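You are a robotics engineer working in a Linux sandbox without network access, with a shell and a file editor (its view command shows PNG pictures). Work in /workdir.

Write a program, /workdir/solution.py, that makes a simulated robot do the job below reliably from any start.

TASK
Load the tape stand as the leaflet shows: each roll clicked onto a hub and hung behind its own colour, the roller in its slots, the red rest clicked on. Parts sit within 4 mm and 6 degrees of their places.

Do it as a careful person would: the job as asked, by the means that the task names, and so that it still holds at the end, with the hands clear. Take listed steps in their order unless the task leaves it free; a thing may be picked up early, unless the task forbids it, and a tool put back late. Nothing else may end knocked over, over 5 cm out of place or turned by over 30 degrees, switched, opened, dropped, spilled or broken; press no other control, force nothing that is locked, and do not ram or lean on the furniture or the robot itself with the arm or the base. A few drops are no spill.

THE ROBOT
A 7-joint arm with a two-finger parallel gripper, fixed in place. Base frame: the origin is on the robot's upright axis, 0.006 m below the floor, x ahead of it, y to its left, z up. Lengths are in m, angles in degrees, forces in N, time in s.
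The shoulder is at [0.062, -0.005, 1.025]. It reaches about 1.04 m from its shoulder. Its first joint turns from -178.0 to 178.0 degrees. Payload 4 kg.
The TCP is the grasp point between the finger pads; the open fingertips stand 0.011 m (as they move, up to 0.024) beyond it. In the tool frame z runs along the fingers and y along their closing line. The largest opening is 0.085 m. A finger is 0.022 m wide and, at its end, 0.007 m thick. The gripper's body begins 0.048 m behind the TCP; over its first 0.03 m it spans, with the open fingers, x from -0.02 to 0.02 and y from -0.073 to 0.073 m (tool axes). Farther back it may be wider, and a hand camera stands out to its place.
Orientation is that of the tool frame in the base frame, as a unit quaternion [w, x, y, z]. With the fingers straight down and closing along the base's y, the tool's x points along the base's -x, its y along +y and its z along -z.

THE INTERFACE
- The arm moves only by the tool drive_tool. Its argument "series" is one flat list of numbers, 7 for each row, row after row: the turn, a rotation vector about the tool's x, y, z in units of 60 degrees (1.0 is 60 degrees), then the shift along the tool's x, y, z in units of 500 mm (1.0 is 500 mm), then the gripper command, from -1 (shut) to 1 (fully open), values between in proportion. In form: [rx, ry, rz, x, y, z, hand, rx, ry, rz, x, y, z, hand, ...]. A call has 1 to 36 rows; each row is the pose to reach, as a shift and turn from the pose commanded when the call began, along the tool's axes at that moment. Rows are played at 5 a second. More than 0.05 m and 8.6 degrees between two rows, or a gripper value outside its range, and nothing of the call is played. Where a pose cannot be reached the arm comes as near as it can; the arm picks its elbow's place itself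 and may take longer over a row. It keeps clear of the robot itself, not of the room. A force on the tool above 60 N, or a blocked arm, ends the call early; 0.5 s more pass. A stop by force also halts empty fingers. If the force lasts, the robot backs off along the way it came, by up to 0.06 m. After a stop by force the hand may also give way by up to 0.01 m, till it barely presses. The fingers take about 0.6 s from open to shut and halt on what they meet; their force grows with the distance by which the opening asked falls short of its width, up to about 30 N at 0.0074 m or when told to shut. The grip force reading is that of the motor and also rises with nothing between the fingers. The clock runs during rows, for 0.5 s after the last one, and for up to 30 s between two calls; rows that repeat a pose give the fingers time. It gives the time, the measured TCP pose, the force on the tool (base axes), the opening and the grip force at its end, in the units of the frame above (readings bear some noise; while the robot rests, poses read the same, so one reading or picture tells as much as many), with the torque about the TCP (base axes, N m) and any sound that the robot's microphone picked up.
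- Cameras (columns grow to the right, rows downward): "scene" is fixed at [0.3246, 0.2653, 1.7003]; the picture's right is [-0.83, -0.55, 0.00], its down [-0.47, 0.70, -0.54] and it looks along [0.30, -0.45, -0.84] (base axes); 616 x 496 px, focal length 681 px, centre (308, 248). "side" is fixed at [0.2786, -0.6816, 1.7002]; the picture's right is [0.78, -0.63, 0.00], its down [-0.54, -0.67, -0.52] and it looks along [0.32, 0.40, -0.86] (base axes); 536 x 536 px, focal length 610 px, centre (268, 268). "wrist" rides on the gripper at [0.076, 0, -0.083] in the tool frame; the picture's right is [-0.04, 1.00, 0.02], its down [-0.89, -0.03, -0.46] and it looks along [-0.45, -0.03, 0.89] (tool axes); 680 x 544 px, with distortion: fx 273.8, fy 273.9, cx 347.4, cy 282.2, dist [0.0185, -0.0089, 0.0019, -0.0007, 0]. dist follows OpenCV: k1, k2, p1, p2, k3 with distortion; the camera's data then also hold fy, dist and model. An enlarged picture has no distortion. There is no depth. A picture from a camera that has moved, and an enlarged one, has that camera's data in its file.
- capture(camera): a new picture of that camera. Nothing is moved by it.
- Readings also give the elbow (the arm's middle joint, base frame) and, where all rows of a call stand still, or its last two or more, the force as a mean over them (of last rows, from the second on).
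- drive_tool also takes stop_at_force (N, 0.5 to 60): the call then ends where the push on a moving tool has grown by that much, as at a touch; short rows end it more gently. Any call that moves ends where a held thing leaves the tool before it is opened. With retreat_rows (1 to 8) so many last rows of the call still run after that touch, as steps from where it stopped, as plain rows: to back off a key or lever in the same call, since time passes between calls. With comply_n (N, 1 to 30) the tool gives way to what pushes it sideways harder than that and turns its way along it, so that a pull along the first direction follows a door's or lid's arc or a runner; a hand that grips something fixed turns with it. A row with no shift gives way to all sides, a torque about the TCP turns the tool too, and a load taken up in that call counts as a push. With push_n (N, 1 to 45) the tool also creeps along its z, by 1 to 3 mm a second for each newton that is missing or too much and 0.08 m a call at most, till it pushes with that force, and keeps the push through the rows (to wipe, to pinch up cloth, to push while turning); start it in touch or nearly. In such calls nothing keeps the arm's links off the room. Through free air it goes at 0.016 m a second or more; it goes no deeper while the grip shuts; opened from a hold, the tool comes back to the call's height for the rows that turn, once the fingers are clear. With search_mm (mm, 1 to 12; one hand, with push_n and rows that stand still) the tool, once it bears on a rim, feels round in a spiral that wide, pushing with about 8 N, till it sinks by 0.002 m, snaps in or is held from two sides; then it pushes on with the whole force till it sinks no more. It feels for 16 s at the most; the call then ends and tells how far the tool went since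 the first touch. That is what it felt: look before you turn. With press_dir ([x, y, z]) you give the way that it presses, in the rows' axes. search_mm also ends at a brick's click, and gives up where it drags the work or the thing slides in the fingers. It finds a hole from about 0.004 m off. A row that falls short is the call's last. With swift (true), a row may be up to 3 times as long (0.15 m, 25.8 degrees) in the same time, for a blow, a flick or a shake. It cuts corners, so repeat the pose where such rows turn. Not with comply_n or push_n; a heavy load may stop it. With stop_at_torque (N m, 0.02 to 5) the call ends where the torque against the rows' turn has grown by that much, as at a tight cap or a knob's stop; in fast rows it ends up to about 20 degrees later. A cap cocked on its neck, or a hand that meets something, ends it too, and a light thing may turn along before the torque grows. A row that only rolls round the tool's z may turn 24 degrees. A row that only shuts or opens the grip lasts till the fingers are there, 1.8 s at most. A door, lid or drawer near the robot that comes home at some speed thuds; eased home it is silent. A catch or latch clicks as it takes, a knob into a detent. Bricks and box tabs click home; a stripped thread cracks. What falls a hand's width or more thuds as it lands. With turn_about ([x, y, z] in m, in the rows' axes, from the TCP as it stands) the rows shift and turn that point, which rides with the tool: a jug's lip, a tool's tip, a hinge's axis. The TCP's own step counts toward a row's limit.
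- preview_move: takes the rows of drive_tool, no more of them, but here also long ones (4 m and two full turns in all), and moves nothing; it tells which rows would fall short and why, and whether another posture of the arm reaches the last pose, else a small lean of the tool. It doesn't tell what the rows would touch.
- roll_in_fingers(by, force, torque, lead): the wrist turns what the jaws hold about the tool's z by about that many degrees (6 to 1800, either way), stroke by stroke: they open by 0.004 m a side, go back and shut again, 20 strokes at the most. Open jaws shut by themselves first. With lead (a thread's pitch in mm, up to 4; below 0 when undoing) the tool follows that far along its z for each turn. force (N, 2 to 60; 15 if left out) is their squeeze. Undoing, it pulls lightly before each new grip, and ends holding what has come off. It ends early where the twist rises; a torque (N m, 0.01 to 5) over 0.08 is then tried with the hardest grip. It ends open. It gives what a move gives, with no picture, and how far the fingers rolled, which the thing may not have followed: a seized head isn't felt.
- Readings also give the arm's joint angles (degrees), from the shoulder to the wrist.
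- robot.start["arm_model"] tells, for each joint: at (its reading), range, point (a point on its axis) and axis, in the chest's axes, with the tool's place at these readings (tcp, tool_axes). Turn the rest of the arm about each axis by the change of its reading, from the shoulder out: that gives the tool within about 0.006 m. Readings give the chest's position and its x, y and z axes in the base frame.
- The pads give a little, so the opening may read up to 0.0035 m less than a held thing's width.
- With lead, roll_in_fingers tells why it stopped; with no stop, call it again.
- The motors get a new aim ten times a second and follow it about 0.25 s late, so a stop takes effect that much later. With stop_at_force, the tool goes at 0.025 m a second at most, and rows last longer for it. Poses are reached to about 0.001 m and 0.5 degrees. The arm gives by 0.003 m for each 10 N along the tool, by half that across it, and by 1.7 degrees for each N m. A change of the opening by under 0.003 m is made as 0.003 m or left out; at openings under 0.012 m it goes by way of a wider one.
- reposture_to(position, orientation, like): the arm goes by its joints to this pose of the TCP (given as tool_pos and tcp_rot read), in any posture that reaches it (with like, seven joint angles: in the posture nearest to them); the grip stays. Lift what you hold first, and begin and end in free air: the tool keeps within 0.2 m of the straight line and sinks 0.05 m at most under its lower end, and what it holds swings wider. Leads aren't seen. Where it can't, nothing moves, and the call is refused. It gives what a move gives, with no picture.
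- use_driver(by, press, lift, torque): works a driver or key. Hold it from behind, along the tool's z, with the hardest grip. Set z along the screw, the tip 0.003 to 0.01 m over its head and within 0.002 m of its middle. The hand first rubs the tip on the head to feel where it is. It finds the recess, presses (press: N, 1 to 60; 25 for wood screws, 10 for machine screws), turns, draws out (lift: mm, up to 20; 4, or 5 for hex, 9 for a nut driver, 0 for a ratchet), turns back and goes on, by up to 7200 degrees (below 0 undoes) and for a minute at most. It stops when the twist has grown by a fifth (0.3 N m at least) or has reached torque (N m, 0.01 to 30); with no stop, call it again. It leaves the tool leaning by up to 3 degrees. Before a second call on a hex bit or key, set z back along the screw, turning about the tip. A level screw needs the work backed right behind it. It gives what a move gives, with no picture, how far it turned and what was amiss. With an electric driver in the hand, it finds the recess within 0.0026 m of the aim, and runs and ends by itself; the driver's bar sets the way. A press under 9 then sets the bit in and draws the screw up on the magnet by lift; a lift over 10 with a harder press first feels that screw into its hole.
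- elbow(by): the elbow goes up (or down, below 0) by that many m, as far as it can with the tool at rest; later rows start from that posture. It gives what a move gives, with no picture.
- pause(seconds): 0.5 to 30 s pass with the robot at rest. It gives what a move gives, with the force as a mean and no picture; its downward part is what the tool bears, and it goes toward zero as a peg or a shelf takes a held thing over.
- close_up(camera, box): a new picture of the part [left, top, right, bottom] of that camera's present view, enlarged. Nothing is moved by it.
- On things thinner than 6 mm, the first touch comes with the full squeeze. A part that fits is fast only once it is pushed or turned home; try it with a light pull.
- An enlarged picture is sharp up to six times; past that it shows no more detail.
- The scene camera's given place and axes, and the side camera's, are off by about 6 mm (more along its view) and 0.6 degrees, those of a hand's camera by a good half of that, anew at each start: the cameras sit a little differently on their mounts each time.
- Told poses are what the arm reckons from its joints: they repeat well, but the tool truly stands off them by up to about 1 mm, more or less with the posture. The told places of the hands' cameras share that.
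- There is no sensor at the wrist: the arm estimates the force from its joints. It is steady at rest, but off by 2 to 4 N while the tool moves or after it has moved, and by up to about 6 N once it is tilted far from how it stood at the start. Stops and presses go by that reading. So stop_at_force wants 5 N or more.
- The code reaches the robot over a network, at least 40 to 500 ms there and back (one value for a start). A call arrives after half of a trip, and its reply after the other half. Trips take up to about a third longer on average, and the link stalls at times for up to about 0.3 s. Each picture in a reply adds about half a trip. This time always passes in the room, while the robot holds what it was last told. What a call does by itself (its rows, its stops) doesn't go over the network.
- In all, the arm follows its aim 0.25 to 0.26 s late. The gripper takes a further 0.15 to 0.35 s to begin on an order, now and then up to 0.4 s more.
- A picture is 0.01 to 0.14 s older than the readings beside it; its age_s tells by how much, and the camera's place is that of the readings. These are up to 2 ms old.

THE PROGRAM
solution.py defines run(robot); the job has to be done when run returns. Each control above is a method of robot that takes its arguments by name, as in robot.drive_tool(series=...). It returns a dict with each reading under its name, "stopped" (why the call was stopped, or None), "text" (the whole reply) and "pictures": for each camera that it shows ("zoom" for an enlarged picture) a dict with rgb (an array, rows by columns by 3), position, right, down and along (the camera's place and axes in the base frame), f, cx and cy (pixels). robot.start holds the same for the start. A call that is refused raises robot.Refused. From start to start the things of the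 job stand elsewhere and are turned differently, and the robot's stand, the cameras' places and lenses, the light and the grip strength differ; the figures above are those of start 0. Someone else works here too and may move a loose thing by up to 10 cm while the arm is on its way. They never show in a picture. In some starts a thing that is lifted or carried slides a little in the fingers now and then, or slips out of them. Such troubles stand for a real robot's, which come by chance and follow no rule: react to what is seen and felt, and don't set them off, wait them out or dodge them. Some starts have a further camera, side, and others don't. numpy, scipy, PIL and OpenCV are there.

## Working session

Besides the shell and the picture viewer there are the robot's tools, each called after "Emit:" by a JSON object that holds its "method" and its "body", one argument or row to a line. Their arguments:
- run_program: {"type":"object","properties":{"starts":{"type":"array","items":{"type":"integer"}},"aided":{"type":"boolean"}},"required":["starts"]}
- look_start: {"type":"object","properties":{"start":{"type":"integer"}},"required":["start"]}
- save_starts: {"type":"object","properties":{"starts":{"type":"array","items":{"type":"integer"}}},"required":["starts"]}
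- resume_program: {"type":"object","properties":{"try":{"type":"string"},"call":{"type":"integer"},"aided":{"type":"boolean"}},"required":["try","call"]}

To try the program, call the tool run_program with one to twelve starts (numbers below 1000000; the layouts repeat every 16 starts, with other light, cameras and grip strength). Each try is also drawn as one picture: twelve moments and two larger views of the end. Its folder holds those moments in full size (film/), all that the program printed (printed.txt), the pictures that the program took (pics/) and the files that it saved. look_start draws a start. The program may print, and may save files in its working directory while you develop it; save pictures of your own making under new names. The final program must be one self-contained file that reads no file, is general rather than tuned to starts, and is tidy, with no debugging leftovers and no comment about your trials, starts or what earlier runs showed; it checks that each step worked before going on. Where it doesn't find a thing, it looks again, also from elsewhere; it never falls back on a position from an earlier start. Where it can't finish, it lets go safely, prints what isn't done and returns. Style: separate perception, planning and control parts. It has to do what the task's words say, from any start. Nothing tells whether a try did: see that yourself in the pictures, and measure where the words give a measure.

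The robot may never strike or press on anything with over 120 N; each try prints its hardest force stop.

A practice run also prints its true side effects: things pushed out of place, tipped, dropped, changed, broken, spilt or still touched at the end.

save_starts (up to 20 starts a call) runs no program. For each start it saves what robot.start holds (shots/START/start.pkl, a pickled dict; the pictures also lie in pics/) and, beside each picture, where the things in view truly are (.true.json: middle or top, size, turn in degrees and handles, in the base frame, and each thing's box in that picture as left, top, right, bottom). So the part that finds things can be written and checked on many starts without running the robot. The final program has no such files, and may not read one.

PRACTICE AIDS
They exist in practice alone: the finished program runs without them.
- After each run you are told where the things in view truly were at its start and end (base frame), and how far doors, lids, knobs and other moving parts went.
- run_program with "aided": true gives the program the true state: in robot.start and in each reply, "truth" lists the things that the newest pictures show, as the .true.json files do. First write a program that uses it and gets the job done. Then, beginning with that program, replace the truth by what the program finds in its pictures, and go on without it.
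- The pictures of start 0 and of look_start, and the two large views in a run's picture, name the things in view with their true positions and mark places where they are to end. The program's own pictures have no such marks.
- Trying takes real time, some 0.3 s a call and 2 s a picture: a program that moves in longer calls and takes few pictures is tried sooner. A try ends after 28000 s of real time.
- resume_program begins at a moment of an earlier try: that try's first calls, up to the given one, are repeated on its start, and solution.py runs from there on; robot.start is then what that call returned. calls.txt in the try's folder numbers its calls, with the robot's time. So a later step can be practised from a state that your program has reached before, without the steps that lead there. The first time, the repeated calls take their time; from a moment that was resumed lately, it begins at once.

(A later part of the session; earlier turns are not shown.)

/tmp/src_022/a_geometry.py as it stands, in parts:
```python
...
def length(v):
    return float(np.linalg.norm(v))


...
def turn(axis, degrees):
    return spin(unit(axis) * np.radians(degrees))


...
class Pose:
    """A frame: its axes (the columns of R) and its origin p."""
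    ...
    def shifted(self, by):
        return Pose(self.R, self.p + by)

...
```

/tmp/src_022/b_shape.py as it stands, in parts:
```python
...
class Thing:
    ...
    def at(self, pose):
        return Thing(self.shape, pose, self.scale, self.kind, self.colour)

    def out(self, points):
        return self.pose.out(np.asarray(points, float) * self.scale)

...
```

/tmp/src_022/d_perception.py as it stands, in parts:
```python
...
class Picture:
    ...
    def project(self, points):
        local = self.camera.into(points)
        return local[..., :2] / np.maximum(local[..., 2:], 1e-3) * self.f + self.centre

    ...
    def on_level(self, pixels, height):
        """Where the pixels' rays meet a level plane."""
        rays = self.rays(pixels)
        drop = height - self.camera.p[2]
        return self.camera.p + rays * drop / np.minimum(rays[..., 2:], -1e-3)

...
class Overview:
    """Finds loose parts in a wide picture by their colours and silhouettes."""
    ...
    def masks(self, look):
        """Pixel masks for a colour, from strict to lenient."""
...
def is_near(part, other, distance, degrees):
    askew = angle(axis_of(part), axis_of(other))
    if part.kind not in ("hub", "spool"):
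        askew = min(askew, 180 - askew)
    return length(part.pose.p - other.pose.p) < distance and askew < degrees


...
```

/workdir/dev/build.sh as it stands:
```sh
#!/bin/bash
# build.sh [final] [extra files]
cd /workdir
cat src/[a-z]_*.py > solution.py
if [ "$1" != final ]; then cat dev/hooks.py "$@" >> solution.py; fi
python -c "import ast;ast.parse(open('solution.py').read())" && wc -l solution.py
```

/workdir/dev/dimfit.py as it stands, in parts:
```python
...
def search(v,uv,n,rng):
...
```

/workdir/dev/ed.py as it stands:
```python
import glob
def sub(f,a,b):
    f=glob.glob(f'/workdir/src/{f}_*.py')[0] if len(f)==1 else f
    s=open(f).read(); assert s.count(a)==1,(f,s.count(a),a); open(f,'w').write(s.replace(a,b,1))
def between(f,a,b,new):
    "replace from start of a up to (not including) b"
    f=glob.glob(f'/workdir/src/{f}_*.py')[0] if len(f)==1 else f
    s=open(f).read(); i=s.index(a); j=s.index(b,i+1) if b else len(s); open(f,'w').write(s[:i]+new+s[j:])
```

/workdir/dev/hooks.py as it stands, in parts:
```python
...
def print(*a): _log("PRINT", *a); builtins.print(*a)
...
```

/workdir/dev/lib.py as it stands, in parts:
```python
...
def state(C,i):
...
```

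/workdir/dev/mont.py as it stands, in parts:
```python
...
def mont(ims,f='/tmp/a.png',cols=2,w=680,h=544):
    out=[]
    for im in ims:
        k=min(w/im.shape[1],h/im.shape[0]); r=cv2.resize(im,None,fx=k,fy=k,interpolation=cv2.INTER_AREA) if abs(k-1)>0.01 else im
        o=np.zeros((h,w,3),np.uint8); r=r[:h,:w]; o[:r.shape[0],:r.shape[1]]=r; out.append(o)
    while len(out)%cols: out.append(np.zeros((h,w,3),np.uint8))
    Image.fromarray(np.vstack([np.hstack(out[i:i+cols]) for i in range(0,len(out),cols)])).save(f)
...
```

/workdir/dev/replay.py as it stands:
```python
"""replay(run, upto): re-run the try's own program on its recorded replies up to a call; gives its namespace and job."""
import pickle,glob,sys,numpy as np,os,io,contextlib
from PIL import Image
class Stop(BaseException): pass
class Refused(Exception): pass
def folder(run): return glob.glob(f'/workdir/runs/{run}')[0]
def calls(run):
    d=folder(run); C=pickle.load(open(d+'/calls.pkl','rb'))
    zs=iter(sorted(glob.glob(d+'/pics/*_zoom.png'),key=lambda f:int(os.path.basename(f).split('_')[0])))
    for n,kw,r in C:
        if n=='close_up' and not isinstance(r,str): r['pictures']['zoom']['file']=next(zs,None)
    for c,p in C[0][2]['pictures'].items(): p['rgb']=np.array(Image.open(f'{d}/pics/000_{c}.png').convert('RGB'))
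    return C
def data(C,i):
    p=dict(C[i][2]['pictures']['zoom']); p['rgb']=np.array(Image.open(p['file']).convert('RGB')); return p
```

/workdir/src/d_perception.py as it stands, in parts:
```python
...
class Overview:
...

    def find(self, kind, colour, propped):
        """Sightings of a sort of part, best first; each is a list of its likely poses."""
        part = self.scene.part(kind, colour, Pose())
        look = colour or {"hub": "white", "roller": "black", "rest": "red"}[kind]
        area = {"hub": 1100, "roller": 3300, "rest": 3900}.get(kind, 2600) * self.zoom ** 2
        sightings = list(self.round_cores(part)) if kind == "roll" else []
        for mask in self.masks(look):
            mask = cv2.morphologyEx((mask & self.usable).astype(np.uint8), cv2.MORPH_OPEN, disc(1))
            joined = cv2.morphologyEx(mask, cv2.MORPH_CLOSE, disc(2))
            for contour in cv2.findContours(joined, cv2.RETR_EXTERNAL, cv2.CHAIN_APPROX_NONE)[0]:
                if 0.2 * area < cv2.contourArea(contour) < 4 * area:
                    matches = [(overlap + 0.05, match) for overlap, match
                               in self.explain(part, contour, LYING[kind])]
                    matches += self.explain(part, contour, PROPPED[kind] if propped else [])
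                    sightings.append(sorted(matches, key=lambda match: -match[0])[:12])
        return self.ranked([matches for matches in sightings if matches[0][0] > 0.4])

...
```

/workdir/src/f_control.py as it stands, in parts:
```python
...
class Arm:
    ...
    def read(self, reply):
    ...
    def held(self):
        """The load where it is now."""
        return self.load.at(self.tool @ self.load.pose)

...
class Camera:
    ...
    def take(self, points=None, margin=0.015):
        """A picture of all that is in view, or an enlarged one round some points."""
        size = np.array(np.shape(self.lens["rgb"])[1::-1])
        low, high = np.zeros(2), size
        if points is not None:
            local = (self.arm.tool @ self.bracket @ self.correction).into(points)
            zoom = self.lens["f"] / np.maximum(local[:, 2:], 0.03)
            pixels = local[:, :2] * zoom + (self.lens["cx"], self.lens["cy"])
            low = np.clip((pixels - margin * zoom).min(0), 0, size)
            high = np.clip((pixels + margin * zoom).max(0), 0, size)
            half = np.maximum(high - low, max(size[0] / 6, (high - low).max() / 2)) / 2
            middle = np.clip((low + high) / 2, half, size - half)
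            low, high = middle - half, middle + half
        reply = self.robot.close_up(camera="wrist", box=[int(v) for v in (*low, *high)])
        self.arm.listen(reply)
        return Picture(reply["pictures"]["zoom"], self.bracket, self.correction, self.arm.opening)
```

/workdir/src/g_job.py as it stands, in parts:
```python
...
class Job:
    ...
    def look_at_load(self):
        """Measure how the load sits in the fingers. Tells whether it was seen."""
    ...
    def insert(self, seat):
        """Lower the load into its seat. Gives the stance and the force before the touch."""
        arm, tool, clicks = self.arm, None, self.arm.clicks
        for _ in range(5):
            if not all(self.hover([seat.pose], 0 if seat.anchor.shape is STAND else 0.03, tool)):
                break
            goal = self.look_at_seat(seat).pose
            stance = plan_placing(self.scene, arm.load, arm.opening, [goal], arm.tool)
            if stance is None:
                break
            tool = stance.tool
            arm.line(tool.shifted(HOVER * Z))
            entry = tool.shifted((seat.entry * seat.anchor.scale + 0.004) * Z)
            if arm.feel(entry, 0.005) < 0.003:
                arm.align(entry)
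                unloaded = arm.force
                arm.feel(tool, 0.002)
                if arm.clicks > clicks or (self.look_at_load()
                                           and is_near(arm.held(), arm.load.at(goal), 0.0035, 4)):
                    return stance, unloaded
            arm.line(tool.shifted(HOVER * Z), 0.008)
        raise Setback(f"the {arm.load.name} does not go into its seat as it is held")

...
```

```bash
cd /workdir && cut -c1-170 runs/026_start7/log.txt | sed -n '23,70p'
```

```text
[70 928s] NOTE drive_tool ['stopped in row 6: the force on the tool changed by as much as was aske'] F [0.5, 0.2, 2.3] w 0.0179
[70 928s] feel [ 0.4 -0.4  4.1] 1.02deg F [0.5 0.2 2.3]
[71 928s] load sup 0.89 slid [-0.1 -0.1 -0.5] 0.1deg rest/ [-45.5  -1.4  50.7] tilt 90.7 hd 89.9 up 0.7 ERR [-0.1 -0.8  1.9] Ttilt 179 w 17.9 cpu 0.3
[74 932s] load sup 0.87 slid [0.4 0.3 0.3] 0.1deg rest/ [-44.9  -0.3  90.2] tilt 89.9 hd 90.2 up 0.2 ERR [ 0.6 -0.7  2.4] Ttilt 178 w 17.9 cpu 0.3
[75 932s] seat sup 0.82 [-0.2 -0.5  0.1] [ 0.2  0.1 -0. ]
[77 936s] feel [0.2 1.1 0.4] 0.27deg F [ 1.3  0.  -0.6]
[81 942s] feel [0.5 0.1 3.5] 0.88deg F [1.7 0.4 3.6]
[82 942s] load sup 0.89 slid [-0.3 -0.  -0.2] 0.1deg rest/ [-45.3  -1.   49.6] tilt 90.6 hd 90.1 up 0.6 ERR [ 0.2 -0.4  1.9] Ttilt 179 w 17.9 cpu 0.3
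[85 946s] load sup 0.88 slid [-0.1 -0.3  0.3] 0.0deg rest/ [-45.6   0.4  90. ] tilt 90.0 hd 90.1 up 0.2 ERR [ 0.  -0.9  2.3] Ttilt 179 w 17.9 cpu 0.3
[86 946s] seat sup 0.81 [-0.5 -0.4  0.2] [ 0.2  0.1 -0. ]
[88 951s] feel [ 0.1 -0.3 -0.9] 0.36deg F [ 1.3 -0.1 -0.7]
[92 957s] NOTE drive_tool ['stopped in row 7: the force on the tool changed by as much as was aske'] F [-0.3, -0.2, 2.5] w 0.0179
[92 957s] feel [ 0.4 -0.3  4.6] 0.51deg F [-0.3 -0.2  2.5]
[93 957s] load sup 0.90 slid [-0.1  0.5 -0.2] 0.1deg rest/ [-45.1  -1.   50.7] tilt 90.2 hd 89.9 up 0.3 ERR [ 0.4 -0.4  2. ] Ttilt 179 w 17.9 cpu 0.3
[96 961s] load sup 0.87 slid [-0.  -0.4  0.5] 0.1deg rest/ [-45.6  -0.2  90. ] tilt 89.7 hd 90.0 up 0.4 ERR [-0.1 -0.6  1.2] Ttilt 179 w 17.9 cpu 0.3
[97 961s] seat sup 0.81 [-0.5 -0.3  0.2] [ 0.2  0.1 -0.1]
[99 965s] feel [ 0.4  0.5 -0.1] 0.32deg F [ 1.3  0.2 -0.4]
[103 972s] NOTE drive_tool ['stopped in row 7: the force on the tool changed by as much as was aske'] F [0.9, 0.1, 1.0] w 0.0179
[103 972s] feel [ 0.4 -0.2  3.7] 0.73deg F [0.9 0.1 1. ]
[104 972s] load sup 0.90 slid [ 0.  -0.1 -0.4] 0.1deg rest/ [-45.8  -0.9  50. ] tilt 90.5 hd 89.7 up 0.5 ERR [-0.3 -0.2  2.3] Ttilt 179 w 17.9 cpu 0.3
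[107 975s] load sup 0.87 slid [-0.2  0.1  0.4] 0.1deg rest/ [-45.1  -0.3  91. ] tilt 89.7 hd 90.2 up 0.3 ERR [ 0.4 -0.7  1.2] Ttilt 179 w 17.9 cpu 0.3
[108 975s] seat sup 0.81 [-0.7 -0.2  0.1] [ 0.2  0.1 -0.2]
[110 980s] feel [-0.2  0.3 -0.3] 0.36deg F [ 0.3 -0.6 -0.1]
[114 986s] feel [ 0.5 -0.3  3.4] 0.68deg F [-1.4 -0.1  5.1]
[115 986s] load sup 0.90 slid [ 0.1  0.1 -0.3] 0.1deg rest/ [-45.6  -0.8  49.5] tilt 90.4 hd 89.8 up 0.4 ERR [-0.1 -1.1  1.8] Ttilt 179 w 17.9 cpu 0.3
[116 988s] PRINT Trying again: the rest does not go into its seat as it is held.
[116 988s] plan_placing cost 0.0 tilt 9 camhd -4 hold [-0.  17.3 18.7] open 32 skew 0 q [-29.  59.  -0.  59.  -5.  54.  27.] cpu 0.0
[116 988s] plan_placing cost 0.0 tilt 9 camhd -4 hold [-0.  17.3 18.7] open 32 skew 0 q [-29.  59.  -0.  59.  -5.  54.  27.] cpu 0.0
[121 997s] load sup 0.92 slid [-0.1 -0.1  0.4] 0.2deg rest/ [  30.4 -159.1   53.1] tilt 89.7 hd 0.1 up 0.4 ERR [-1.  -0.2  1.3] Ttilt 179 w 17.9 cpu 0.3
[123 1003s] feel [ 0.6 -0.6  2.5] 0.78deg F [ 1.5 -0.5  4.5]
[125 1006s] === STEP rest
[130 1012s] identify OK 24 sup 0.95 rest/ [  31.3 -159.8    7.9] tilt 90.0 hd -179.8 up 0.0 ERR [-0.1 -0.   0.1] Ttilt 180 cpu 0.2
[130 1012s] surveyed ['rest'] cpu 2.2
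[130 1012s] plan_grip cost 0.0 tilt 10 camhd -4 hold [ 0.  17.  19.8] open 32 skew 0 q [-29.  59.  -0.  59.  -5.  53.  28.] cpu 0.9
[134 1021s] identify OK 7 sup 0.95 rest/ [  30.6 -159.8    7.9] tilt 90.0 hd -179.8 up 0.0 ERR [-0.8  0.   0.1] Ttilt 180 cpu 0.2
[139 1029s] feel [-0.4 -0.2  0.3] 0.19deg F [ 0.9 -1.   0.5]
[140 1031s] closed 17.9 F [ 0.9 -0.9  0.6]
[141 1032s] plan_placing cost 1.6 tilt 10 camhd 86 hold [ 0.  17.  19.8] open 25 skew 0 q [-19.  46.  -0.  80. -11.  58. 111.] cpu 0.0
[146 1042s] load sup 0.88 slid [ 0.3 -0.1 -0.2] 0.0deg rest/ [-45.4  -0.   90.8] tilt 90.0 hd 89.9 up 0.5 ERR [ 0.2 -0.4  1. ] Ttilt 180 w 17.9 cpu 0.3
[147 1042s] seat sup 0.81 [-0.6  0.   0.3] [ 0.2  0.1 -0.2]
[149 1046s] feel [-0.4  0.7 -0.6] 0.29deg F [ 0.9  0.2 -0.6]
[153 1052s] feel [ 0.1 -0.3  1.8] 0.46deg F [1.  0.1 1.8]
[154 1052s] load sup 0.91 slid [-0.1  0.1 -0.4] 0.0deg rest/ [-46.   -0.5  48.2] tilt 89.9 hd 89.5 up 0.3 ERR [ 0.6 -0.8  0.4] Ttilt 180 w 17.9 cpu 0.3
[157 1056s] NOTE drive_tool ['heard: snap'] F [-1.4, 0.0, 13.2] w 0.0179
[158 1057s] press True (-0.1:-0,0,6) (-0.2:-0,-0,10) (-1.3:-1,0,13) (-1.3:1,-1,3)
[161 1060s] seated True sup 0.93 [-0.5 -0.2  0.8] rest/ [-46.2  -0.2  46.3] tilt 90.0 hd 89.6 up 0.0 ERR [ 0.4 -0.5  0.6] Ttilt 180
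[161 1060s] PRINT True
[161 1060s] END cpu 18
```

```bash
cd /workdir && python - <<'E'
import glob,re,numpy as np,collections
D=collections.defaultdict(list)
for f in glob.glob('runs/02[123]*/log.txt')+glob.glob('runs/01[34]*/log.txt'):
    L=[l for l in open(f) if 'NOTE' not in l]
    for a,b in zip(L,L[1:]):
        if '] feel' in a and '] load' in b:
            z=float(re.search(r'feel \[(.*?)\]',a).group(1).split()[2]); k=re.search(r'deg (\w+)/',b).group(1); D[k].append(z)
for k,v in D.items(): print(k,len(v),np.percentile(v,[0,10,50,90]).round(1),np.sort(v)[-8:])
E
```

```text
roll 136 [-0.3  0.4  0.6  0.9] [0.9 0.9 0.9 1.  1.  1.  1.  1.2]
spool 140 [-0.1  0.2  0.4  0.9] [ 1.2  1.3  1.6  1.8  1.8 23.9 25.  25.4]
roller 59 [-0.4  0.1  0.5  3.5] [3.3 3.4 3.7 6.  7.6 8.1 8.7 9.2]
rest 49 [0.8 1.2 1.9 3. ] [2.5 2.6 3.  3.1 3.4 3.9 4.8 6.3]
hub 4 [-0.3 -0.3 -0.2  0.3] [-0.3 -0.3  0.   0.4]
```

```bash
cd /workdir/dev && python - <<'E'
from ed import *
sub('g','''                if arm.clicks > clicks or (self.look_at_load()
                                           and is_near(arm.held(), arm.load.at(goal), 0.0035, 4)):
''','''                engaged = arm.load.at(goal.shifted(0.0015 * Z))
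                if arm.clicks > clicks or (self.look_at_load()
                                           and is_near(arm.held(), engaged, 0.0038, 4)):
''')
E
cd ..; dev/build.sh dev/chaos.py
```

```text
2155 solution.py
```

Emit:
{"method": "run_program", "body": {
  "starts": [7,14,1,3,8,11],
  "aided": true
}}

```text
start 7: the program ran to its end; ended at 958 s after 508 calls; force stops 0; side effects: none; picture: runs/027_start7/film.png
truly, at the start (base frame, m): tape hub middle [0.602, 0.046, 0.791], turned -94.0 degrees; tape hub middle [0.607, 0.131, 0.791], turned -94.0 degrees; tape hub middle [0.613, 0.216, 0.791], turned -94.0 degrees; guide roller middle [0.562, -0.424, 0.781], turned -4.0 degrees; pink marking tape roll middle [0.724, 0.114, 0.776], turned 177.0 degrees; green marking tape roll middle [0.743, 0.224, 0.776], turned 86.0 degrees; orange marking tape roll middle [0.712, 0.031, 0.776], turned 83.0 degrees; red tape rest middle [0.692, -0.431, 0.774], turned 103.0 degrees; tape stand base middle [0.635, -0.147, 0.799], turned -94.0 degrees; tape stand parts board middle [0.65, -0.148, 0.767], turned -94.0 degrees
truly, at the end (base frame, m): tape hub middle [0.673, -0.214, 0.822], turned -4.0 degrees; tape hub middle [0.679, -0.149, 0.822], turned -4.0 degrees; tape hub middle [0.683, -0.085, 0.822], turned 176.0 degrees; guide roller middle [0.622, -0.148, 0.808], turned -4.0 degrees; pink marking tape roll middle [0.683, -0.085, 0.822], turned 176.0 degrees; green marking tape roll middle [0.679, -0.149, 0.822], turned 176.0 degrees; orange marking tape roll middle [0.673, -0.214, 0.822], turned 176.0 degrees; red tape rest middle [0.59, -0.144, 0.812], turned -94.0 degrees; tape stand base middle [0.635, -0.147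, 0.799], turned -94.0 degrees; tape stand parts board middle [0.65, -0.148, 0.767], turned -94.0 degrees; tape stand leaflet middle [0.928, -0.204, 0.879], turned -88.0 degrees
The tape stand is loaded.

start 14: the program ran to its end; ended at 721 s after 427 calls; force stops 0; side effects: none; picture: runs/027_start14/film.png
truly, at the start (base frame, m): tape hub middle [0.602, 0.004, 0.782], turned 100.0 degrees; tape hub middle [0.608, 0.091, 0.782], turned 73.0 degrees; tape hub middle [0.613, 0.178, 0.782], turned -43.0 degrees; guide roller middle [0.56, -0.475, 0.772], turned -4.0 degrees; pink marking tape roll middle [0.724, 0.069, 0.766], turned 155.0 degrees; green marking tape roll middle [0.713, -0.02, 0.766], turned -124.0 degrees; orange marking tape roll middle [0.708, 0.184, 0.766], turned -40.0 degrees; red tape rest middle [0.656, -0.554, 0.765], turned -138.0 degrees; tape stand base middle [0.635, -0.193, 0.79], turned -94.0 degrees; tape stand parts board middle [0.65, -0.194, 0.757], turned -94.0 degrees
truly, at the end (base frame, m): tape hub middle [0.674, -0.261, 0.814], turned 176.0 degrees; tape hub middle [0.679, -0.196, 0.814], turned 177.0 degrees; tape hub middle [0.683, -0.129, 0.814], turned -4.0 degrees; guide roller middle [0.623, -0.192, 0.799], turned 176.0 degrees; pink marking tape roll middle [0.683, -0.129, 0.814], turned 176.0 degrees; green marking tape roll middle [0.679, -0.196, 0.814], turned 177.0 degrees; orange marking tape roll middle [0.674, -0.261, 0.814], turned -4.0 degrees; red tape rest middle [0.589, -0.19, 0.804], turned -94.0 degrees; tape stand base middle [0.635, -0.193, 0.79], turned -94.0 degrees; tape stand parts board middle [0.651, -0.194, 0.757], turned -94.0 degrees; tape stand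 leaflet middle [0.925, -0.186, 0.887], turned -96.0 degrees
The tape stand is loaded.

start 1: the program ran to its end; ended at 661 s after 400 calls; force stops 0; side effects: none; picture: runs/027_start1/film.png
truly, at the start (base frame, m): tape hub middle [0.532, -0.144, 0.874], turned -99.0 degrees; tape hub middle [0.546, -0.06, 0.874], turned -99.0 degrees; tape hub middle [0.559, 0.023, 0.874], turned -99.0 degrees; guide roller middle [0.448, -0.602, 0.865], turned -9.0 degrees; pink marking tape roll middle [0.617, -0.152, 0.859], turned 35.0 degrees; green marking tape roll middle [0.659, -0.09, 0.859], turned 108.0 degrees; orange marking tape roll middle [0.68, 0.026, 0.859], turned 112.0 degrees; red tape rest middle [0.562, -0.648, 0.858], turned -97.0 degrees; tape stand base middle [0.546, -0.337, 0.882], turned -99.0 degrees; tape stand parts board middle [0.561, -0.339, 0.85], turned -99.0 degrees
truly, at the end (base frame, m): tape hub middle [0.578, -0.406, 0.905], turned -9.0 degrees; tape hub middle [0.589, -0.343, 0.905], turned -9.0 degrees; tape hub middle [0.599, -0.28, 0.905], turned 171.0 degrees; guide roller middle [0.533, -0.334, 0.891], turned 171.0 degrees; pink marking tape roll middle [0.599, -0.28, 0.905], turned -9.0 degrees; green marking tape roll middle [0.589, -0.343, 0.905], turned -9.0 degrees; orange marking tape roll middle [0.578, -0.406, 0.905], turned 171.0 degrees; red tape rest middle [0.502, -0.329, 0.896], turned 81.0 degrees; tape stand base middle [0.546, -0.337, 0.882], turned -99.0 degrees; tape stand parts board middle [0.561, -0.339, 0.85], turned -99.0 degrees; tape stand leaflet middle [0.823, -0.414, 0.986], turned -102.0 degrees
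The tape stand is loaded.

start 3: the program ran to its end; ended at 708 s after 428 calls; force stops 0; side effects: none; picture: runs/027_start3/film.png
truly, at the start (base frame, m): tape hub middle [0.589, -0.037, 0.75], turned -113.0 degrees; tape hub middle [0.568, 0.067, 0.749], turned 42.0 degrees; tape hub middle [0.591, 0.111, 0.75], turned -91.0 degrees; guide roller middle [0.575, -0.447, 0.741], turned -1.0 degrees; pink marking tape roll middle [0.699, -0.062, 0.736], turned 101.0 degrees; green marking tape roll middle [0.68, 0.044, 0.736], turned 134.0 degrees; orange marking tape roll middle [0.688, 0.116, 0.736], turned -47.0 degrees; red tape rest middle [0.679, -0.478, 0.735], turned -131.0 degrees
truly, at the end (base frame, m): tape hub middle [0.663, -0.26, 0.777], turned 179.0 degrees; tape hub middle [0.663, -0.204, 0.777], turned -1.0 degrees; tape hub middle [0.664, -0.149, 0.777], turned -1.0 degrees; guide roller middle [0.615, -0.202, 0.764], turned 179.0 degrees; pink marking tape roll middle [0.664, -0.149, 0.777], turned 179.0 degrees; green marking tape roll middle [0.663, -0.204, 0.777], turned 179.0 degrees; orange marking tape roll middle [0.663, -0.26, 0.777], turned -1.0 degrees; red tape rest middle [0.587, -0.203, 0.768], turned -91.0 degrees; tape stand base middle [0.626, -0.204, 0.756], turned -91.0 degrees; tape stand parts board middle [0.639, -0.204, 0.728], turned -91.0 degrees; tape stand leaflet middle [0.899, -0.306, 0.839], turned -93.0 degrees
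The tape stand is loaded.

start 8: the program ran to its end; ended at 6057 s after 1862 calls; force stops 0; side effects: none; picture: runs/027_start8/film.png
truly, at the start (base frame, m): tape hub middle [0.61, -0.077, 0.876], turned -88.0 degrees; tape hub middle [0.608, 0.012, 0.876], turned -88.0 degrees; tape hub middle [0.605, 0.101, 0.876], turned -175.0 degrees; guide roller middle [0.613, -0.569, 0.865], turned 2.0 degrees; pink marking tape roll middle [0.718, 0.022, 0.86], turned -125.0 degrees; green marking tape roll middle [0.72, 0.098, 0.86], turned -116.0 degrees; orange marking tape roll middle [0.723, -0.08, 0.86], turned -74.0 degrees; red tape rest middle [0.733, -0.629, 0.858], turned 99.0 degrees
truly, at the end (base frame, m): tape hub middle [0.709, -0.34, 0.908], turned 2.0 degrees; tape hub middle [0.707, -0.273, 0.908], turned -178.0 degrees; tape hub middle [0.706, -0.206, 0.908], turned -178.0 degrees; guide roller middle [0.622, -0.334, 0.88], turned -119.0 degrees; pink marking tape roll middle [0.706, -0.206, 0.908], turned -178.0 degrees; green marking tape roll middle [0.707, -0.273, 0.908], turned -178.0 degrees; orange marking tape roll middle [0.709, -0.34, 0.908], turned 2.0 degrees; red tape rest middle [0.733, -0.629, 0.858], turned 99.0 degrees; tape stand base middle [0.662, -0.274, 0.884], turned -88.0 degrees; tape stand parts board middle [0.678, -0.274, 0.85], turned -88.0 degrees; tape stand leaflet middle [0.948, -0.258, 0.981], turned -88.0 degrees
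Not done: roller, rest.

start 11: the program ran to its end; ended at 781 s after 487 calls; force stops 0; side effects: none; picture: runs/027_start11/film.png
truly, at the start (base frame, m): tape hub middle [0.596, -0.158, 0.856], turned -52.0 degrees; tape hub middle [0.609, -0.074, 0.856], turned -99.0 degrees; tape hub middle [0.622, 0.011, 0.856], turned -120.0 degrees; guide roller middle [0.511, -0.622, 0.846], turned -9.0 degrees; pink marking tape roll middle [0.748, -0.019, 0.841], turned -77.0 degrees; green marking tape roll middle [0.709, -0.106, 0.841], turned 92.0 degrees; orange marking tape roll middle [0.706, -0.198, 0.841], turned -35.0 degrees; red tape rest middle [0.584, -0.714, 0.84], turned 29.0 degrees
truly, at the end (base frame, m): tape hub middle [0.643, -0.423, 0.888], turned -9.0 degrees; tape hub middle [0.653, -0.36, 0.888], turned 171.0 degrees; tape hub middle [0.662, -0.297, 0.888], turned -9.0 degrees; guide roller middle [0.598, -0.352, 0.874], turned -9.0 degrees; pink marking tape roll middle [0.662, -0.297, 0.888], turned 171.0 degrees; green marking tape roll middle [0.653, -0.36, 0.888], turned -9.0 degrees; orange marking tape roll middle [0.643, -0.423, 0.888], turned -9.0 degrees; red tape rest middle [0.565, -0.346, 0.878], turned 81.0 degrees; tape stand base middle [0.61, -0.353, 0.864], turned -99.0 degrees; tape stand parts board middle [0.625, -0.355, 0.832], turned -99.0 degrees; tape stand leaflet middle [0.882, -0.509, 0.955], turned -97.0 degrees
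The tape stand is loaded.
```

```bash
cd /workdir && awk '/STAGED RELEASE.*roller/{f=1} f' runs/027_start8/log.txt | head -24 | cut -c1-170; grep Trying runs/027_start8/log.txt | cut -d']' -f2 | sort | uniq -c; ls runs/027_start8/film
```

```text
[298 592s] STAGED RELEASE 0.75 roller/ [-43.7 -67.2 104.4] tilt 106.3 hd 133.5 ERR [  8.7 227.   90.7] Ttilt 90
[300 596s] PRINT Trying again: the roller slipped out of the fingers.
[300 596s] === STEP roller
[305 602s] identify no 12 sup 0.41 roller/ [-85.9  -7.1  31.6] tilt 90.0 hd -90.1 ERR [-44.3  50.7   2.9] Ttilt 90 cpu 5.1
[306 602s] identify no 12 sup 0.36 roller/ [-19.4 -73.   34.6] tilt 95.8 hd 149.4 ERR [ 24.2 -13.1   5.8] Ttilt 90 cpu 4.6
[307 602s] identify no 12 sup -0.07 roller/ [167.8 153.8   0.3] tilt 90.0 hd 92.3 ERR [204.3 219.5 -28.5] Ttilt 90 cpu 1.9
[308 602s] identify no 1 sup -0.07 roller/ [ -58.6 -298.3   14.8] tilt 90.0 hd 89.8 ERR [  -7.9 -239.5  -13.9] Ttilt 90 cpu 0.2
[309 602s] identify no 1 sup -0.10 roller/ [-10.3  -1.1  43.4] tilt 90.0 hd -89.9 ERR [31.1 59.1 14.7] Ttilt 90 cpu 0.2
[309 602s] surveyed ['rest'] cpu 20.6
[314 635s] identify no 12 sup 0.35 roller/ [-94.  -25.9  21.5] tilt 96.0 hd -88.7 ERR [-51.8  31.7  -7.2] Ttilt 90 cpu 4.6
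[315 635s] identify no 12 sup 0.29 roller/ [-89.8 -14.9  18.9] tilt 95.9 hd -90.0 ERR [-48.   42.9  -9.9] Ttilt 90 cpu 5.4
[316 635s] identify no 12 sup 0.34 roller/ [  38.7 -345.1   12.1] tilt 90.0 hd -83.1 ERR [  90.9 -283.2  -16.6] Ttilt 90 cpu 3.9
[317 635s] identify no 12 sup 0.01 roller/ [ 148.4 -105.1   11.9] tilt 90.0 hd 90.3 ERR [192.9 -39.9 -16.8] Ttilt 90 cpu 3.2
[318 635s] identify no 1 sup -0.07 roller/ [ -61.5 -301.2   14.7] tilt 90.0 hd 88.9 ERR [ -10.7 -242.4  -14. ] Ttilt 90 cpu 0.1
[319 635s] identify no 1 sup -0.04 roller/ [-7.5 -2.6 43.2] tilt 90.0 hd -90.9 ERR [34.  57.7 14.5] Ttilt 90 cpu 0.2
[319 635s] surveyed ['rest'] cpu 25.1
[326 680s] identify no 12 sup 0.31 roller/ [-87.1  -1.4  18.2] tilt 94.4 hd 90.7 ERR [-45.7  56.4 -10.6] Ttilt 90 cpu 2.4
[327 680s] identify no 12 sup 0.11 roller/ [162.  -71.6   8.7] tilt 95.9 hd -85.8 ERR [205.5  -6.  -20.1] Ttilt 90 cpu 3.6
[328 680s] identify no 12 sup -0.03 roller/ [124.7 -55.6  66.1] tilt 94.8 hd 87.2 ERR [167.7   8.8  37.3] Ttilt 90 cpu 2.8
[329 680s] identify no 1 sup -0.06 roller/ [-8.8  1.6 43.3] tilt 90.0 hd -90.1 ERR [32.5 61.9 14.5] Ttilt 90 cpu 0.2
[329 680s] surveyed ['rest'] cpu 14.8
[334 707s] identify no 12 sup 0.30 roller/ [-83.5  -3.3  34.6] tilt 90.0 hd 89.9 ERR [-42.   54.6   5.8] Ttilt 90 cpu 4.0
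[335 707s] identify no 12 sup -0.20 roller/ [121.8  66.1  81.6] tilt 85.0 hd -92.8 ERR [161.  130.4  52.9] Ttilt 90 cpu 2.1
[336 707s] identify no 1 sup -0.10 roller/ [ -63.6 -291.1   14.7] tilt 90.0 hd 85.2 ERR [ -13.2 -232.4  -14.1] Ttilt 90 cpu 0.2
      1  PRINT Trying again: the green slipped out of the fingers.
      2  PRINT Trying again: the pink slipped out of the fingers.
      9  PRINT Trying again: the roller is not in sight.
      2  PRINT Trying again: the roller is not where it was.
      1  PRINT Trying again: the roller slipped out of the fingers.
00_0s.png
01_107s.png
02_268s.png
03_630s.png
04_967s.png
05_1479s.png
06_2036s.png
07_2652s.png
08_3263s.png
09_4030s.png
10_4958s.png
11_6057s.png
```

```bash
cd /workdir/dev && export OMP_NUM_THREADS=1; cat mont.py; grep -n -B3 -A3 "identify OK.*roller" ../runs/027_start8/log.txt | tail -16 | cut -c1-160; python - <<'E'
from lib import *
C=calls('027_start8')
ims=[]
for i in (304,306,313,325):
    o=state(C,i); ims.append((o.pic.rgb*255).astype(np.uint8))
o=state(C,304); ov=Overview(o.pic,o.scene)
ms=ov.masks('black')
ims.append(np.dstack([(m&ov.usable)*255 for m in ms]).astype(np.uint8))
o=state(C,313); ov=Overview(o.pic,o.scene)
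ms=ov.masks('black')
ims.append(np.dstack([(m&ov.usable)*255 for m in ms]).astype(np.uint8))
mont(ims)
E
```

```text
import pickle,numpy as np,sys,glob,cv2
from PIL import Image
def mont(ims,f='/tmp/a.png',cols=2,w=680,h=544):
    out=[]
    for im in ims:
        k=min(w/im.shape[1],h/im.shape[0]); r=cv2.resize(im,None,fx=k,fy=k,interpolation=cv2.INTER_AREA) if abs(k-1)>0.01 else im
        o=np.zeros((h,w,3),np.uint8); r=r[:h,:w]; o[:r.shape[0],:r.shape[1]]=r; out.append(o)
    while len(out)%cols: out.append(np.zeros((h,w,3),np.uint8))
    Image.fromarray(np.vstack([np.hstack(out[i:i+cols]) for i in range(0,len(out),cols)])).save(f)
if __name__=='__main__':
    P=pickle.load(open(glob.glob(f'/workdir/runs/{sys.argv[1]}*/pics.pkl')[0],'rb'))
    n=sys.argv[3:]
    if len(n)<=4: mont([P[k]['rgb'] for k in n],sys.argv[2])
    else: mont([P[k]['rgb'] for k in n],sys.argv[2],3,500,400)
--
387-[717 2053s] identify no 12 sup -0.11 roller/ [346.5 623.3  -0. ] tilt 90.0 hd 179.7 ERR [368.2 694.4 -28.8] Ttilt 90 cpu 1.7
388-[717 2053s] surveyed ['rest'] cpu 3.3
389-[724 2074s] identify no 12 sup 0.08 roller/ [140.1  15.   47.9] tilt 97.9 hd 85.6 ERR [180.9  79.9  19.1] Ttilt 90 cpu 3.1
390:[725 2074s] identify OK 12 sup 0.56 roller/ [-68.7  12.1  30.1] tilt 90.0 hd 89.8 ERR [-27.7  70.5   1.3] Ttilt 90 cpu 3.5
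391-[725 2074s] surveyed ['rest', 'roller'] cpu 12.1
392-[725 2074s] plan_grip cost 0.4 tilt 0 camhd -88 hold [ 19.6   0.  -41.5] open 33 skew 0 q [-30.  49.  -0.  59.  -0.  73. -59.] cpu 3.5
393-[730 2100s] identify no 7 sup 0.28 roller/ [-73.4  16.   34.9] tilt 90.9 hd 89.8 ERR [-32.5  74.2   6.2] Ttilt 90 cpu 1.5
--
1061-[1847 6002s] identify no 12 sup 0.46 roller/ [-87.7 -10.5  32.9] tilt 90.0 hd -90.0 ERR [-46.   47.3   4.2] Ttilt 90 cpu 4.3
1062-[1848 6002s] identify no 12 sup 0.01 roller/ [152.9  22.5  13.5] tilt 90.1 hd -90.0 ERR [193.4  87.8 -15.3] Ttilt 90 cpu 2.8
1063-[1849 6002s] identify no 12 sup 0.04 roller/ [152.2 -96.6  14.1] tilt 89.9 hd -90.1 ERR [196.5 -31.3 -14.6] Ttilt 90 cpu 2.8
1064:[1850 6002s] identify OK 12 sup 0.56 roller/ [-73.1  -3.6  29.9] tilt 90.0 hd 90.0 ERR [-31.6  54.6   1.1] Ttilt 90 cpu 4.7
1065-[1850 6002s] surveyed ['rest', 'roller'] cpu 22.1
1066-[1850 6002s] plan_grip cost 0.5 tilt 0 camhd -88 hold [ 19.6   0.  -41.5] open 33 skew 0 q [-31.  49.  -0.  57.  -0.  74. -57.] cpu 3.3
1067-[1856 6045s] identify no 7 sup 0.31 roller/ [-73.5  -2.1  35.2] tilt 90.8 hd 89.8 ERR [-32.   56.1   6.5] Ttilt 90 cpu 2.0
```

View /tmp/a.png

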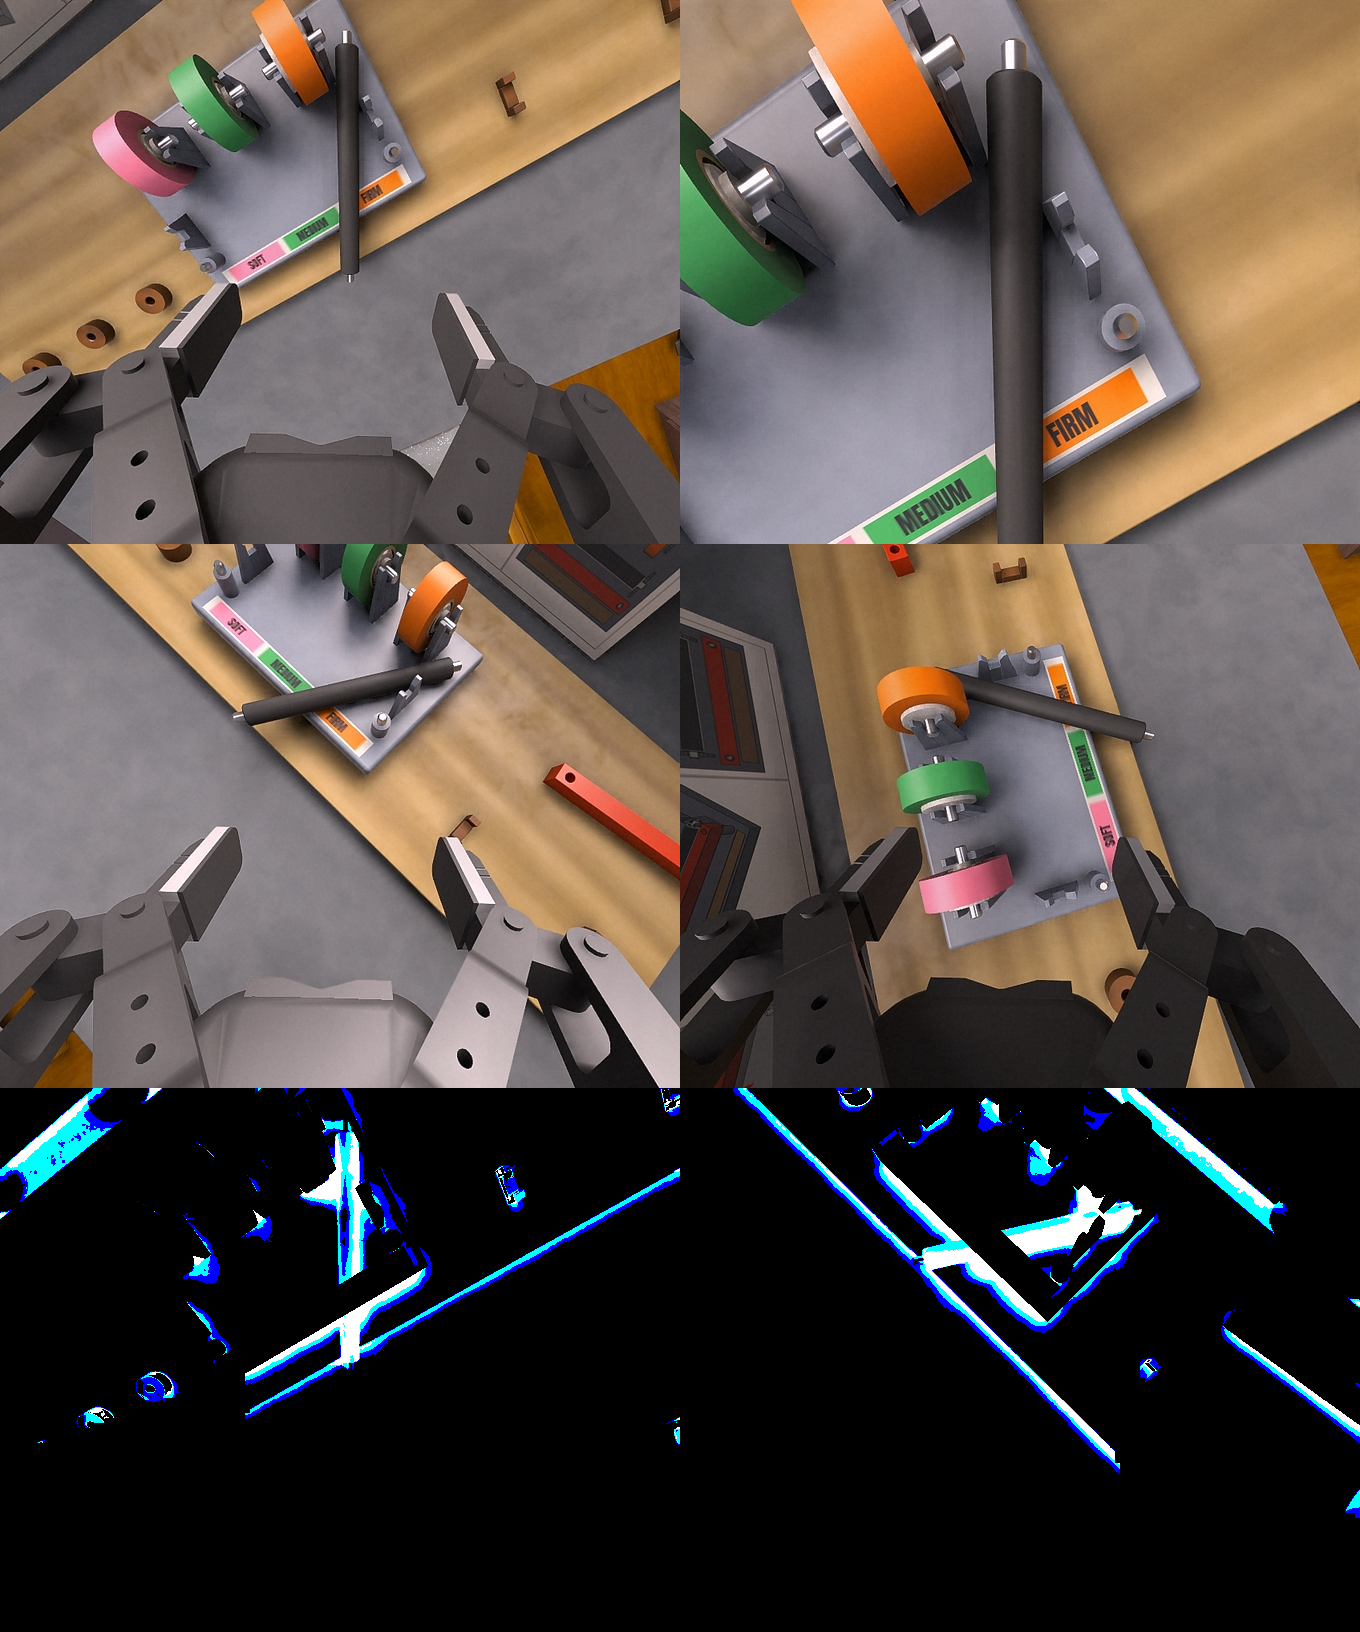

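```bash
cd /workdir/dev && export OMP_NUM_THREADS=1; python - <<'E'
from ed import *
sub('d','''    def find(self, kind, colour, propped):
''','''    def edge_pairs(self, kind):
        """Bars found by their edges, which also show among shadows and over other things:
        for each, the share of its edges that is there and its outline in the picture."""
        stand, cell, size = self.scene.stand, 2, 360
        r, g, _ = cv2.split(self.rgb)
        likeness = np.log(r / g) if kind == "rest" else -np.log(np.maximum(r, g))
        half = round((106.8 if kind == "rest" else 90.1) / cell)
        middle = self.picture.on_level(self.picture.centre, stand.out((0, 0, 24))[2])
        square = np.float32([(-1, -1), (1, -1), (1, 1), (-1, 1)])

        def pixels(yaw, cells):
            flat = np.c_[cells - size / 2, np.zeros(4)] * cell * stand.scale
            return self.picture.project(Pose(turn(Z, yaw), middle).out(flat)).astype(np.float32)

        def edges(plan, axis, apart, play):
            slope, kernel = np.gradient(plan, axis=axis), np.ones((1, play) if axis else (play, 1))
            return [np.roll(cv2.dilate(np.clip(side * slope / 0.08 - 0.5, 0, 1), kernel),
                            side * apart, axis) for side in (1, -1)]

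        peaks, marks = [], size / 2 + 40 * square
        for yaw in np.arange(0, 180, 1.5):
            warp = cv2.getPerspectiveTransform(pixels(yaw, marks), marks)
            plan = cv2.warpPerspective(likeness, warp, (size, size), borderValue=np.nan)
            usable = cv2.warpPerspective(self.usable.astype(np.float32), warp, (size, size))
            sides = cv2.blur(np.nan_to_num(np.minimum(*edges(plan, 0, 5, 3))), (2 * half, 1))
            ends = cv2.blur(np.nan_to_num(edges(plan, 1, half, 5)).mean(0), (1, 7))
            score = (0.8 * sides + 0.2 * ends) * (cv2.blur(usable, (2 * half, 40)) > 0.3)
            for _ in range(2):
                _, share, _, place = cv2.minMaxLoc(score)
                cv2.ellipse(score, place, (2 * half, 12), 0, 0, 360, 0, -1)
                peaks.append((share, pixels(yaw, place + square * (half, 5))))
        kept = []
        for share, outline in sorted(peaks, key=lambda peak: -peak[0]):
            if all(length(outline.mean(0) - other.mean(0)) > 25 * self.zoom for _, other in kept):
                kept.append((share, outline))
        return [(share, outline.round().astype(np.int32)[:, None]) for share, outline in kept[:3]]

    def find(self, kind, colour, propped):
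''')
E
cat > bars.py <<'E'
from lib import *
import os
cases=[]
for d in sorted(glob.glob('/workdir/runs/*/log.txt')):
    run=d.split('/')[-2]; L=open(d).read()
    if int(run[:3])<10 or not re.search('the (roller|rest) slipped',L): continue
    try: C=calls(run)
    except Exception: continue
    for m in re.finditer(r'\[(\d+) \d+s\] PRINT Trying again: the (roller|rest) slipped',L):
        k=0
        for i in range(int(m.group(1)),len(C)):
            n,kw,r=C[i]
            if n=='close_up' and 'state' in r and 'look_at_load' in r['state']['who']: break
            if n=='close_up' and kw['box']==[0,0,680,544] and 'state' in r and k<5: cases.append((run,i,m.group(2),C)); k+=1
if __name__=='__main__':
  print(len(cases)); ims=[]
  for run,i,kind,C in cases:
    o=state(C,i); ov=Overview(o.pic,o.scene); t=time.time(); P=ov.edge_pairs(kind); dt=time.time()-t
    T=[x for x in o.truth or [] if kind in x['name']]
    errs=[round(length(c[:,0].mean(0)-o.pic.project(np.array(T[0]['centre'])))/ov.zoom) if T else None for s,c in P]
    print(run,i,kind,[round(s,2) for s,c in P],errs,round(dt,1))
E
python bars.py
```

```text
77
010_start7 323 rest [0.98, 0.53, 0.31] [11, 204, 140] 0.4
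010_start7 327 rest [0.98, 0.48, 0.31] [14, 207, 140] 0.4
010_start7 330 rest [0.98, 0.53, 0.32] [13, 206, 141] 0.4
010_start7 333 rest [0.98, 0.53, 0.32] [13, 207, 142] 0.4
010_start7 336 rest [0.98, 0.49, 0.31] [15, 205, 141] 0.4
011_start18 230 roller [0.99, 0.79, 0.75] [6, 118, 164] 0.4
011_start7 256 roller [0.98, 0.72, 0.48] [6, 171, 146] 0.4
012_start1 299 roller [0.91, 0.6, 0.53] [15, 253, 214] 0.4
012_start1 305 roller [0.95, 0.82, 0.8] [2, 160, 187] 0.3
012_start1 357 rest [0.95, 0.55, 0.44] [6, 112, 189] 0.4
012_start1 369 rest [0.95, 0.55, 0.39] [7, 104, 176] 0.4
012_start3 331 roller [0.45, 0.45, 0.39] [438, 363, 397] 0.4
012_start3 342 roller [0.43, 0.38, 0.36] [372, 389, 25] 0.4
012_start3 353 roller [0.49, 0.37, 0.35] [250, 358, 205] 0.4
012_start3 360 roller [0.79, 0.54, 0.52] [530, 493, 560] 0.3
012_start3 371 roller [0.46, 0.43, 0.37] [260, 396, 195] 0.3
012_start5 344 roller [0.94, 0.74, 0.43] [6, 161, 40] 0.4
012_start5 395 rest [1.0, 0.59, 0.47] [5, 167, 28] 0.4
012_start6 326 roller [0.88, 0.57, 0.48] [393, 5, 39] 0.4
012_start6 376 rest [0.99, 0.31, 0.28] [8, 76, 174] 0.3
013_start104 238 roller [0.99, 0.73, 0.72] [None, None, None] 0.3
013_start108 249 roller [0.96, 0.57, 0.49] [None, None, None] 0.3
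013_start108 256 roller [0.98, 0.61, 0.57] [None, None, None] 0.3
013_start110 235 roller [0.98, 0.79, 0.59] [None, None, None] 0.4
022_start131 256 roller [0.92, 0.9, 0.44] [None, None, None] 0.3
022_start135 226 roller [0.9, 0.83, 0.78] [None, None, None] 0.3
022_start135 235 roller [0.89, 0.88, 0.8] [None, None, None] 0.3
022_start3032 247 roller [0.8, 0.68, 0.62] [None, None, None] 0.3
023_start10 294 roller [0.65, 0.59, 0.51] [379, 14, 16] 0.3
023_start10 369 rest [0.99, 0.54, 0.44] [17, 230, 409] 0.3
023_start16 303 roller [0.77, 0.75, 0.47] [9, 18, 33] 0.4
023_start16 371 rest [0.96, 0.36, 0.34] [2, 112, 126] 0.3
023_start2 313 roller [0.91, 0.7, 0.62] [16, 141, 47] 0.3
023_start2 367 rest [0.93, 0.49, 0.36] [6, 21, 123] 0.4
023_start5 283 roller [0.95, 0.82, 0.47] [8, 250, 45] 0.4
023_start5 333 rest [1.0, 0.57, 0.35] [7, 168, 31] 0.4
023_start5 354 rest [0.99, 0.54, 0.34] [3, 286, 210] 0.4
023_start5 354 rest [0.99, 0.54, 0.34] [3, 286, 210] 0.4
023_start7 288 roller [0.99, 0.71, 0.5] [4, 172, 147] 0.4
023_start7 305 roller [0.98, 0.69, 0.44] [5, 180, 146] 0.4
023_start7 305 roller [0.98, 0.69, 0.44] [5, 180, 146] 0.4
023_start7 360 rest [0.95, 0.27, 0.27] [2, 116, 142] 0.4
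023_start7 365 rest [0.92, 0.42, 0.31] [7, 74, 157] 0.4
023_start7 376 rest [0.98, 0.29, 0.28] [2, 120, 172] 0.4
023_start7 381 rest [0.9, 0.42, 0.31] [3, 73, 153] 0.3
023_start7 389 rest [0.92, 0.32, 0.28] [1, 118, 68] 0.5
023_start7 506 rest [0.99, 0.27, 0.26] [12, 32, 176] 0.4
023_start7 609 rest [0.99, 0.24, 0.23] [15, 36, 327] 0.4
025_start7 97 rest [0.99, 0.41, 0.3] [10, 305, 335] 0.5
027_start1 307 roller [0.98, 0.54, 0.5] [15, 195, 210] 0.4
027_start1 359 rest [0.95, 0.55, 0.44] [7, 107, 186] 0.4
027_start11 317 roller [0.98, 0.58, 0.55] [5, 126, 163] 0.4
027_start11 389 rest [0.99, 0.25, 0.23] [5, 25, 255] 0.4
027_start11 408 rest [0.99, 0.25, 0.23] [6, 24, 292] 0.5
027_start11 428 rest [0.99, 0.32, 0.3] [9, 111, 146] 0.5
027_start11 448 rest [0.98, 0.31, 0.31] [16, 107, 36] 0.5
027_start11 408 rest [0.99, 0.25, 0.23] [6, 24, 292] 0.4
027_start11 428 rest [0.99, 0.32, 0.3] [9, 111, 146] 0.4
027_start11 448 rest [0.98, 0.31, 0.31] [16, 107, 36] 0.4
027_start11 428 rest [0.99, 0.32, 0.3] [9, 111, 146] 0.3
027_start11 448 rest [0.98, 0.31, 0.31] [16, 107, 36] 0.3
027_start14 310 roller [0.94, 0.9, 0.89] [1, 113, 248] 0.3
027_start14 322 roller [0.97, 0.88, 0.73] [3, 201, 268] 0.3
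027_start14 384 rest [0.6, 0.34, 0.33] [4, 285, 179] 0.3
027_start3 325 roller [0.98, 0.45, 0.42] [8, 216, 288] 0.4
027_start3 388 rest [0.95, 0.49, 0.32] [7, 23, 44] 0.4
027_start7 293 roller [0.57, 0.41, 0.4] [12, 29, 149] 0.3
027_start7 352 rest [0.96, 0.5, 0.33] [3, 71, 32] 0.4
027_start7 374 rest [0.96, 0.54, 0.35] [2, 92, 365] 0.4
027_start7 396 rest [0.94, 0.52, 0.41] [2, 90, 366] 0.4
027_start7 422 rest [0.95, 0.51, 0.41] [2, 110, 115] 0.5
027_start7 444 rest [0.94, 0.44, 0.32] [2, 111, 64] 0.4
027_start8 304 roller [0.94, 0.58, 0.49] [11, 108, 62] 0.4
027_start8 313 roller [0.88, 0.78, 0.76] [5, 168, 27] 0.4
027_start8 325 roller [0.77, 0.76, 0.71] [9, 212, 130] 0.4
027_start8 333 roller [0.97, 0.55, 0.46] [10, 315, 22] 0.4
027_start8 340 roller [0.93, 0.79, 0.77] [13, 213, 68] 0.4
```

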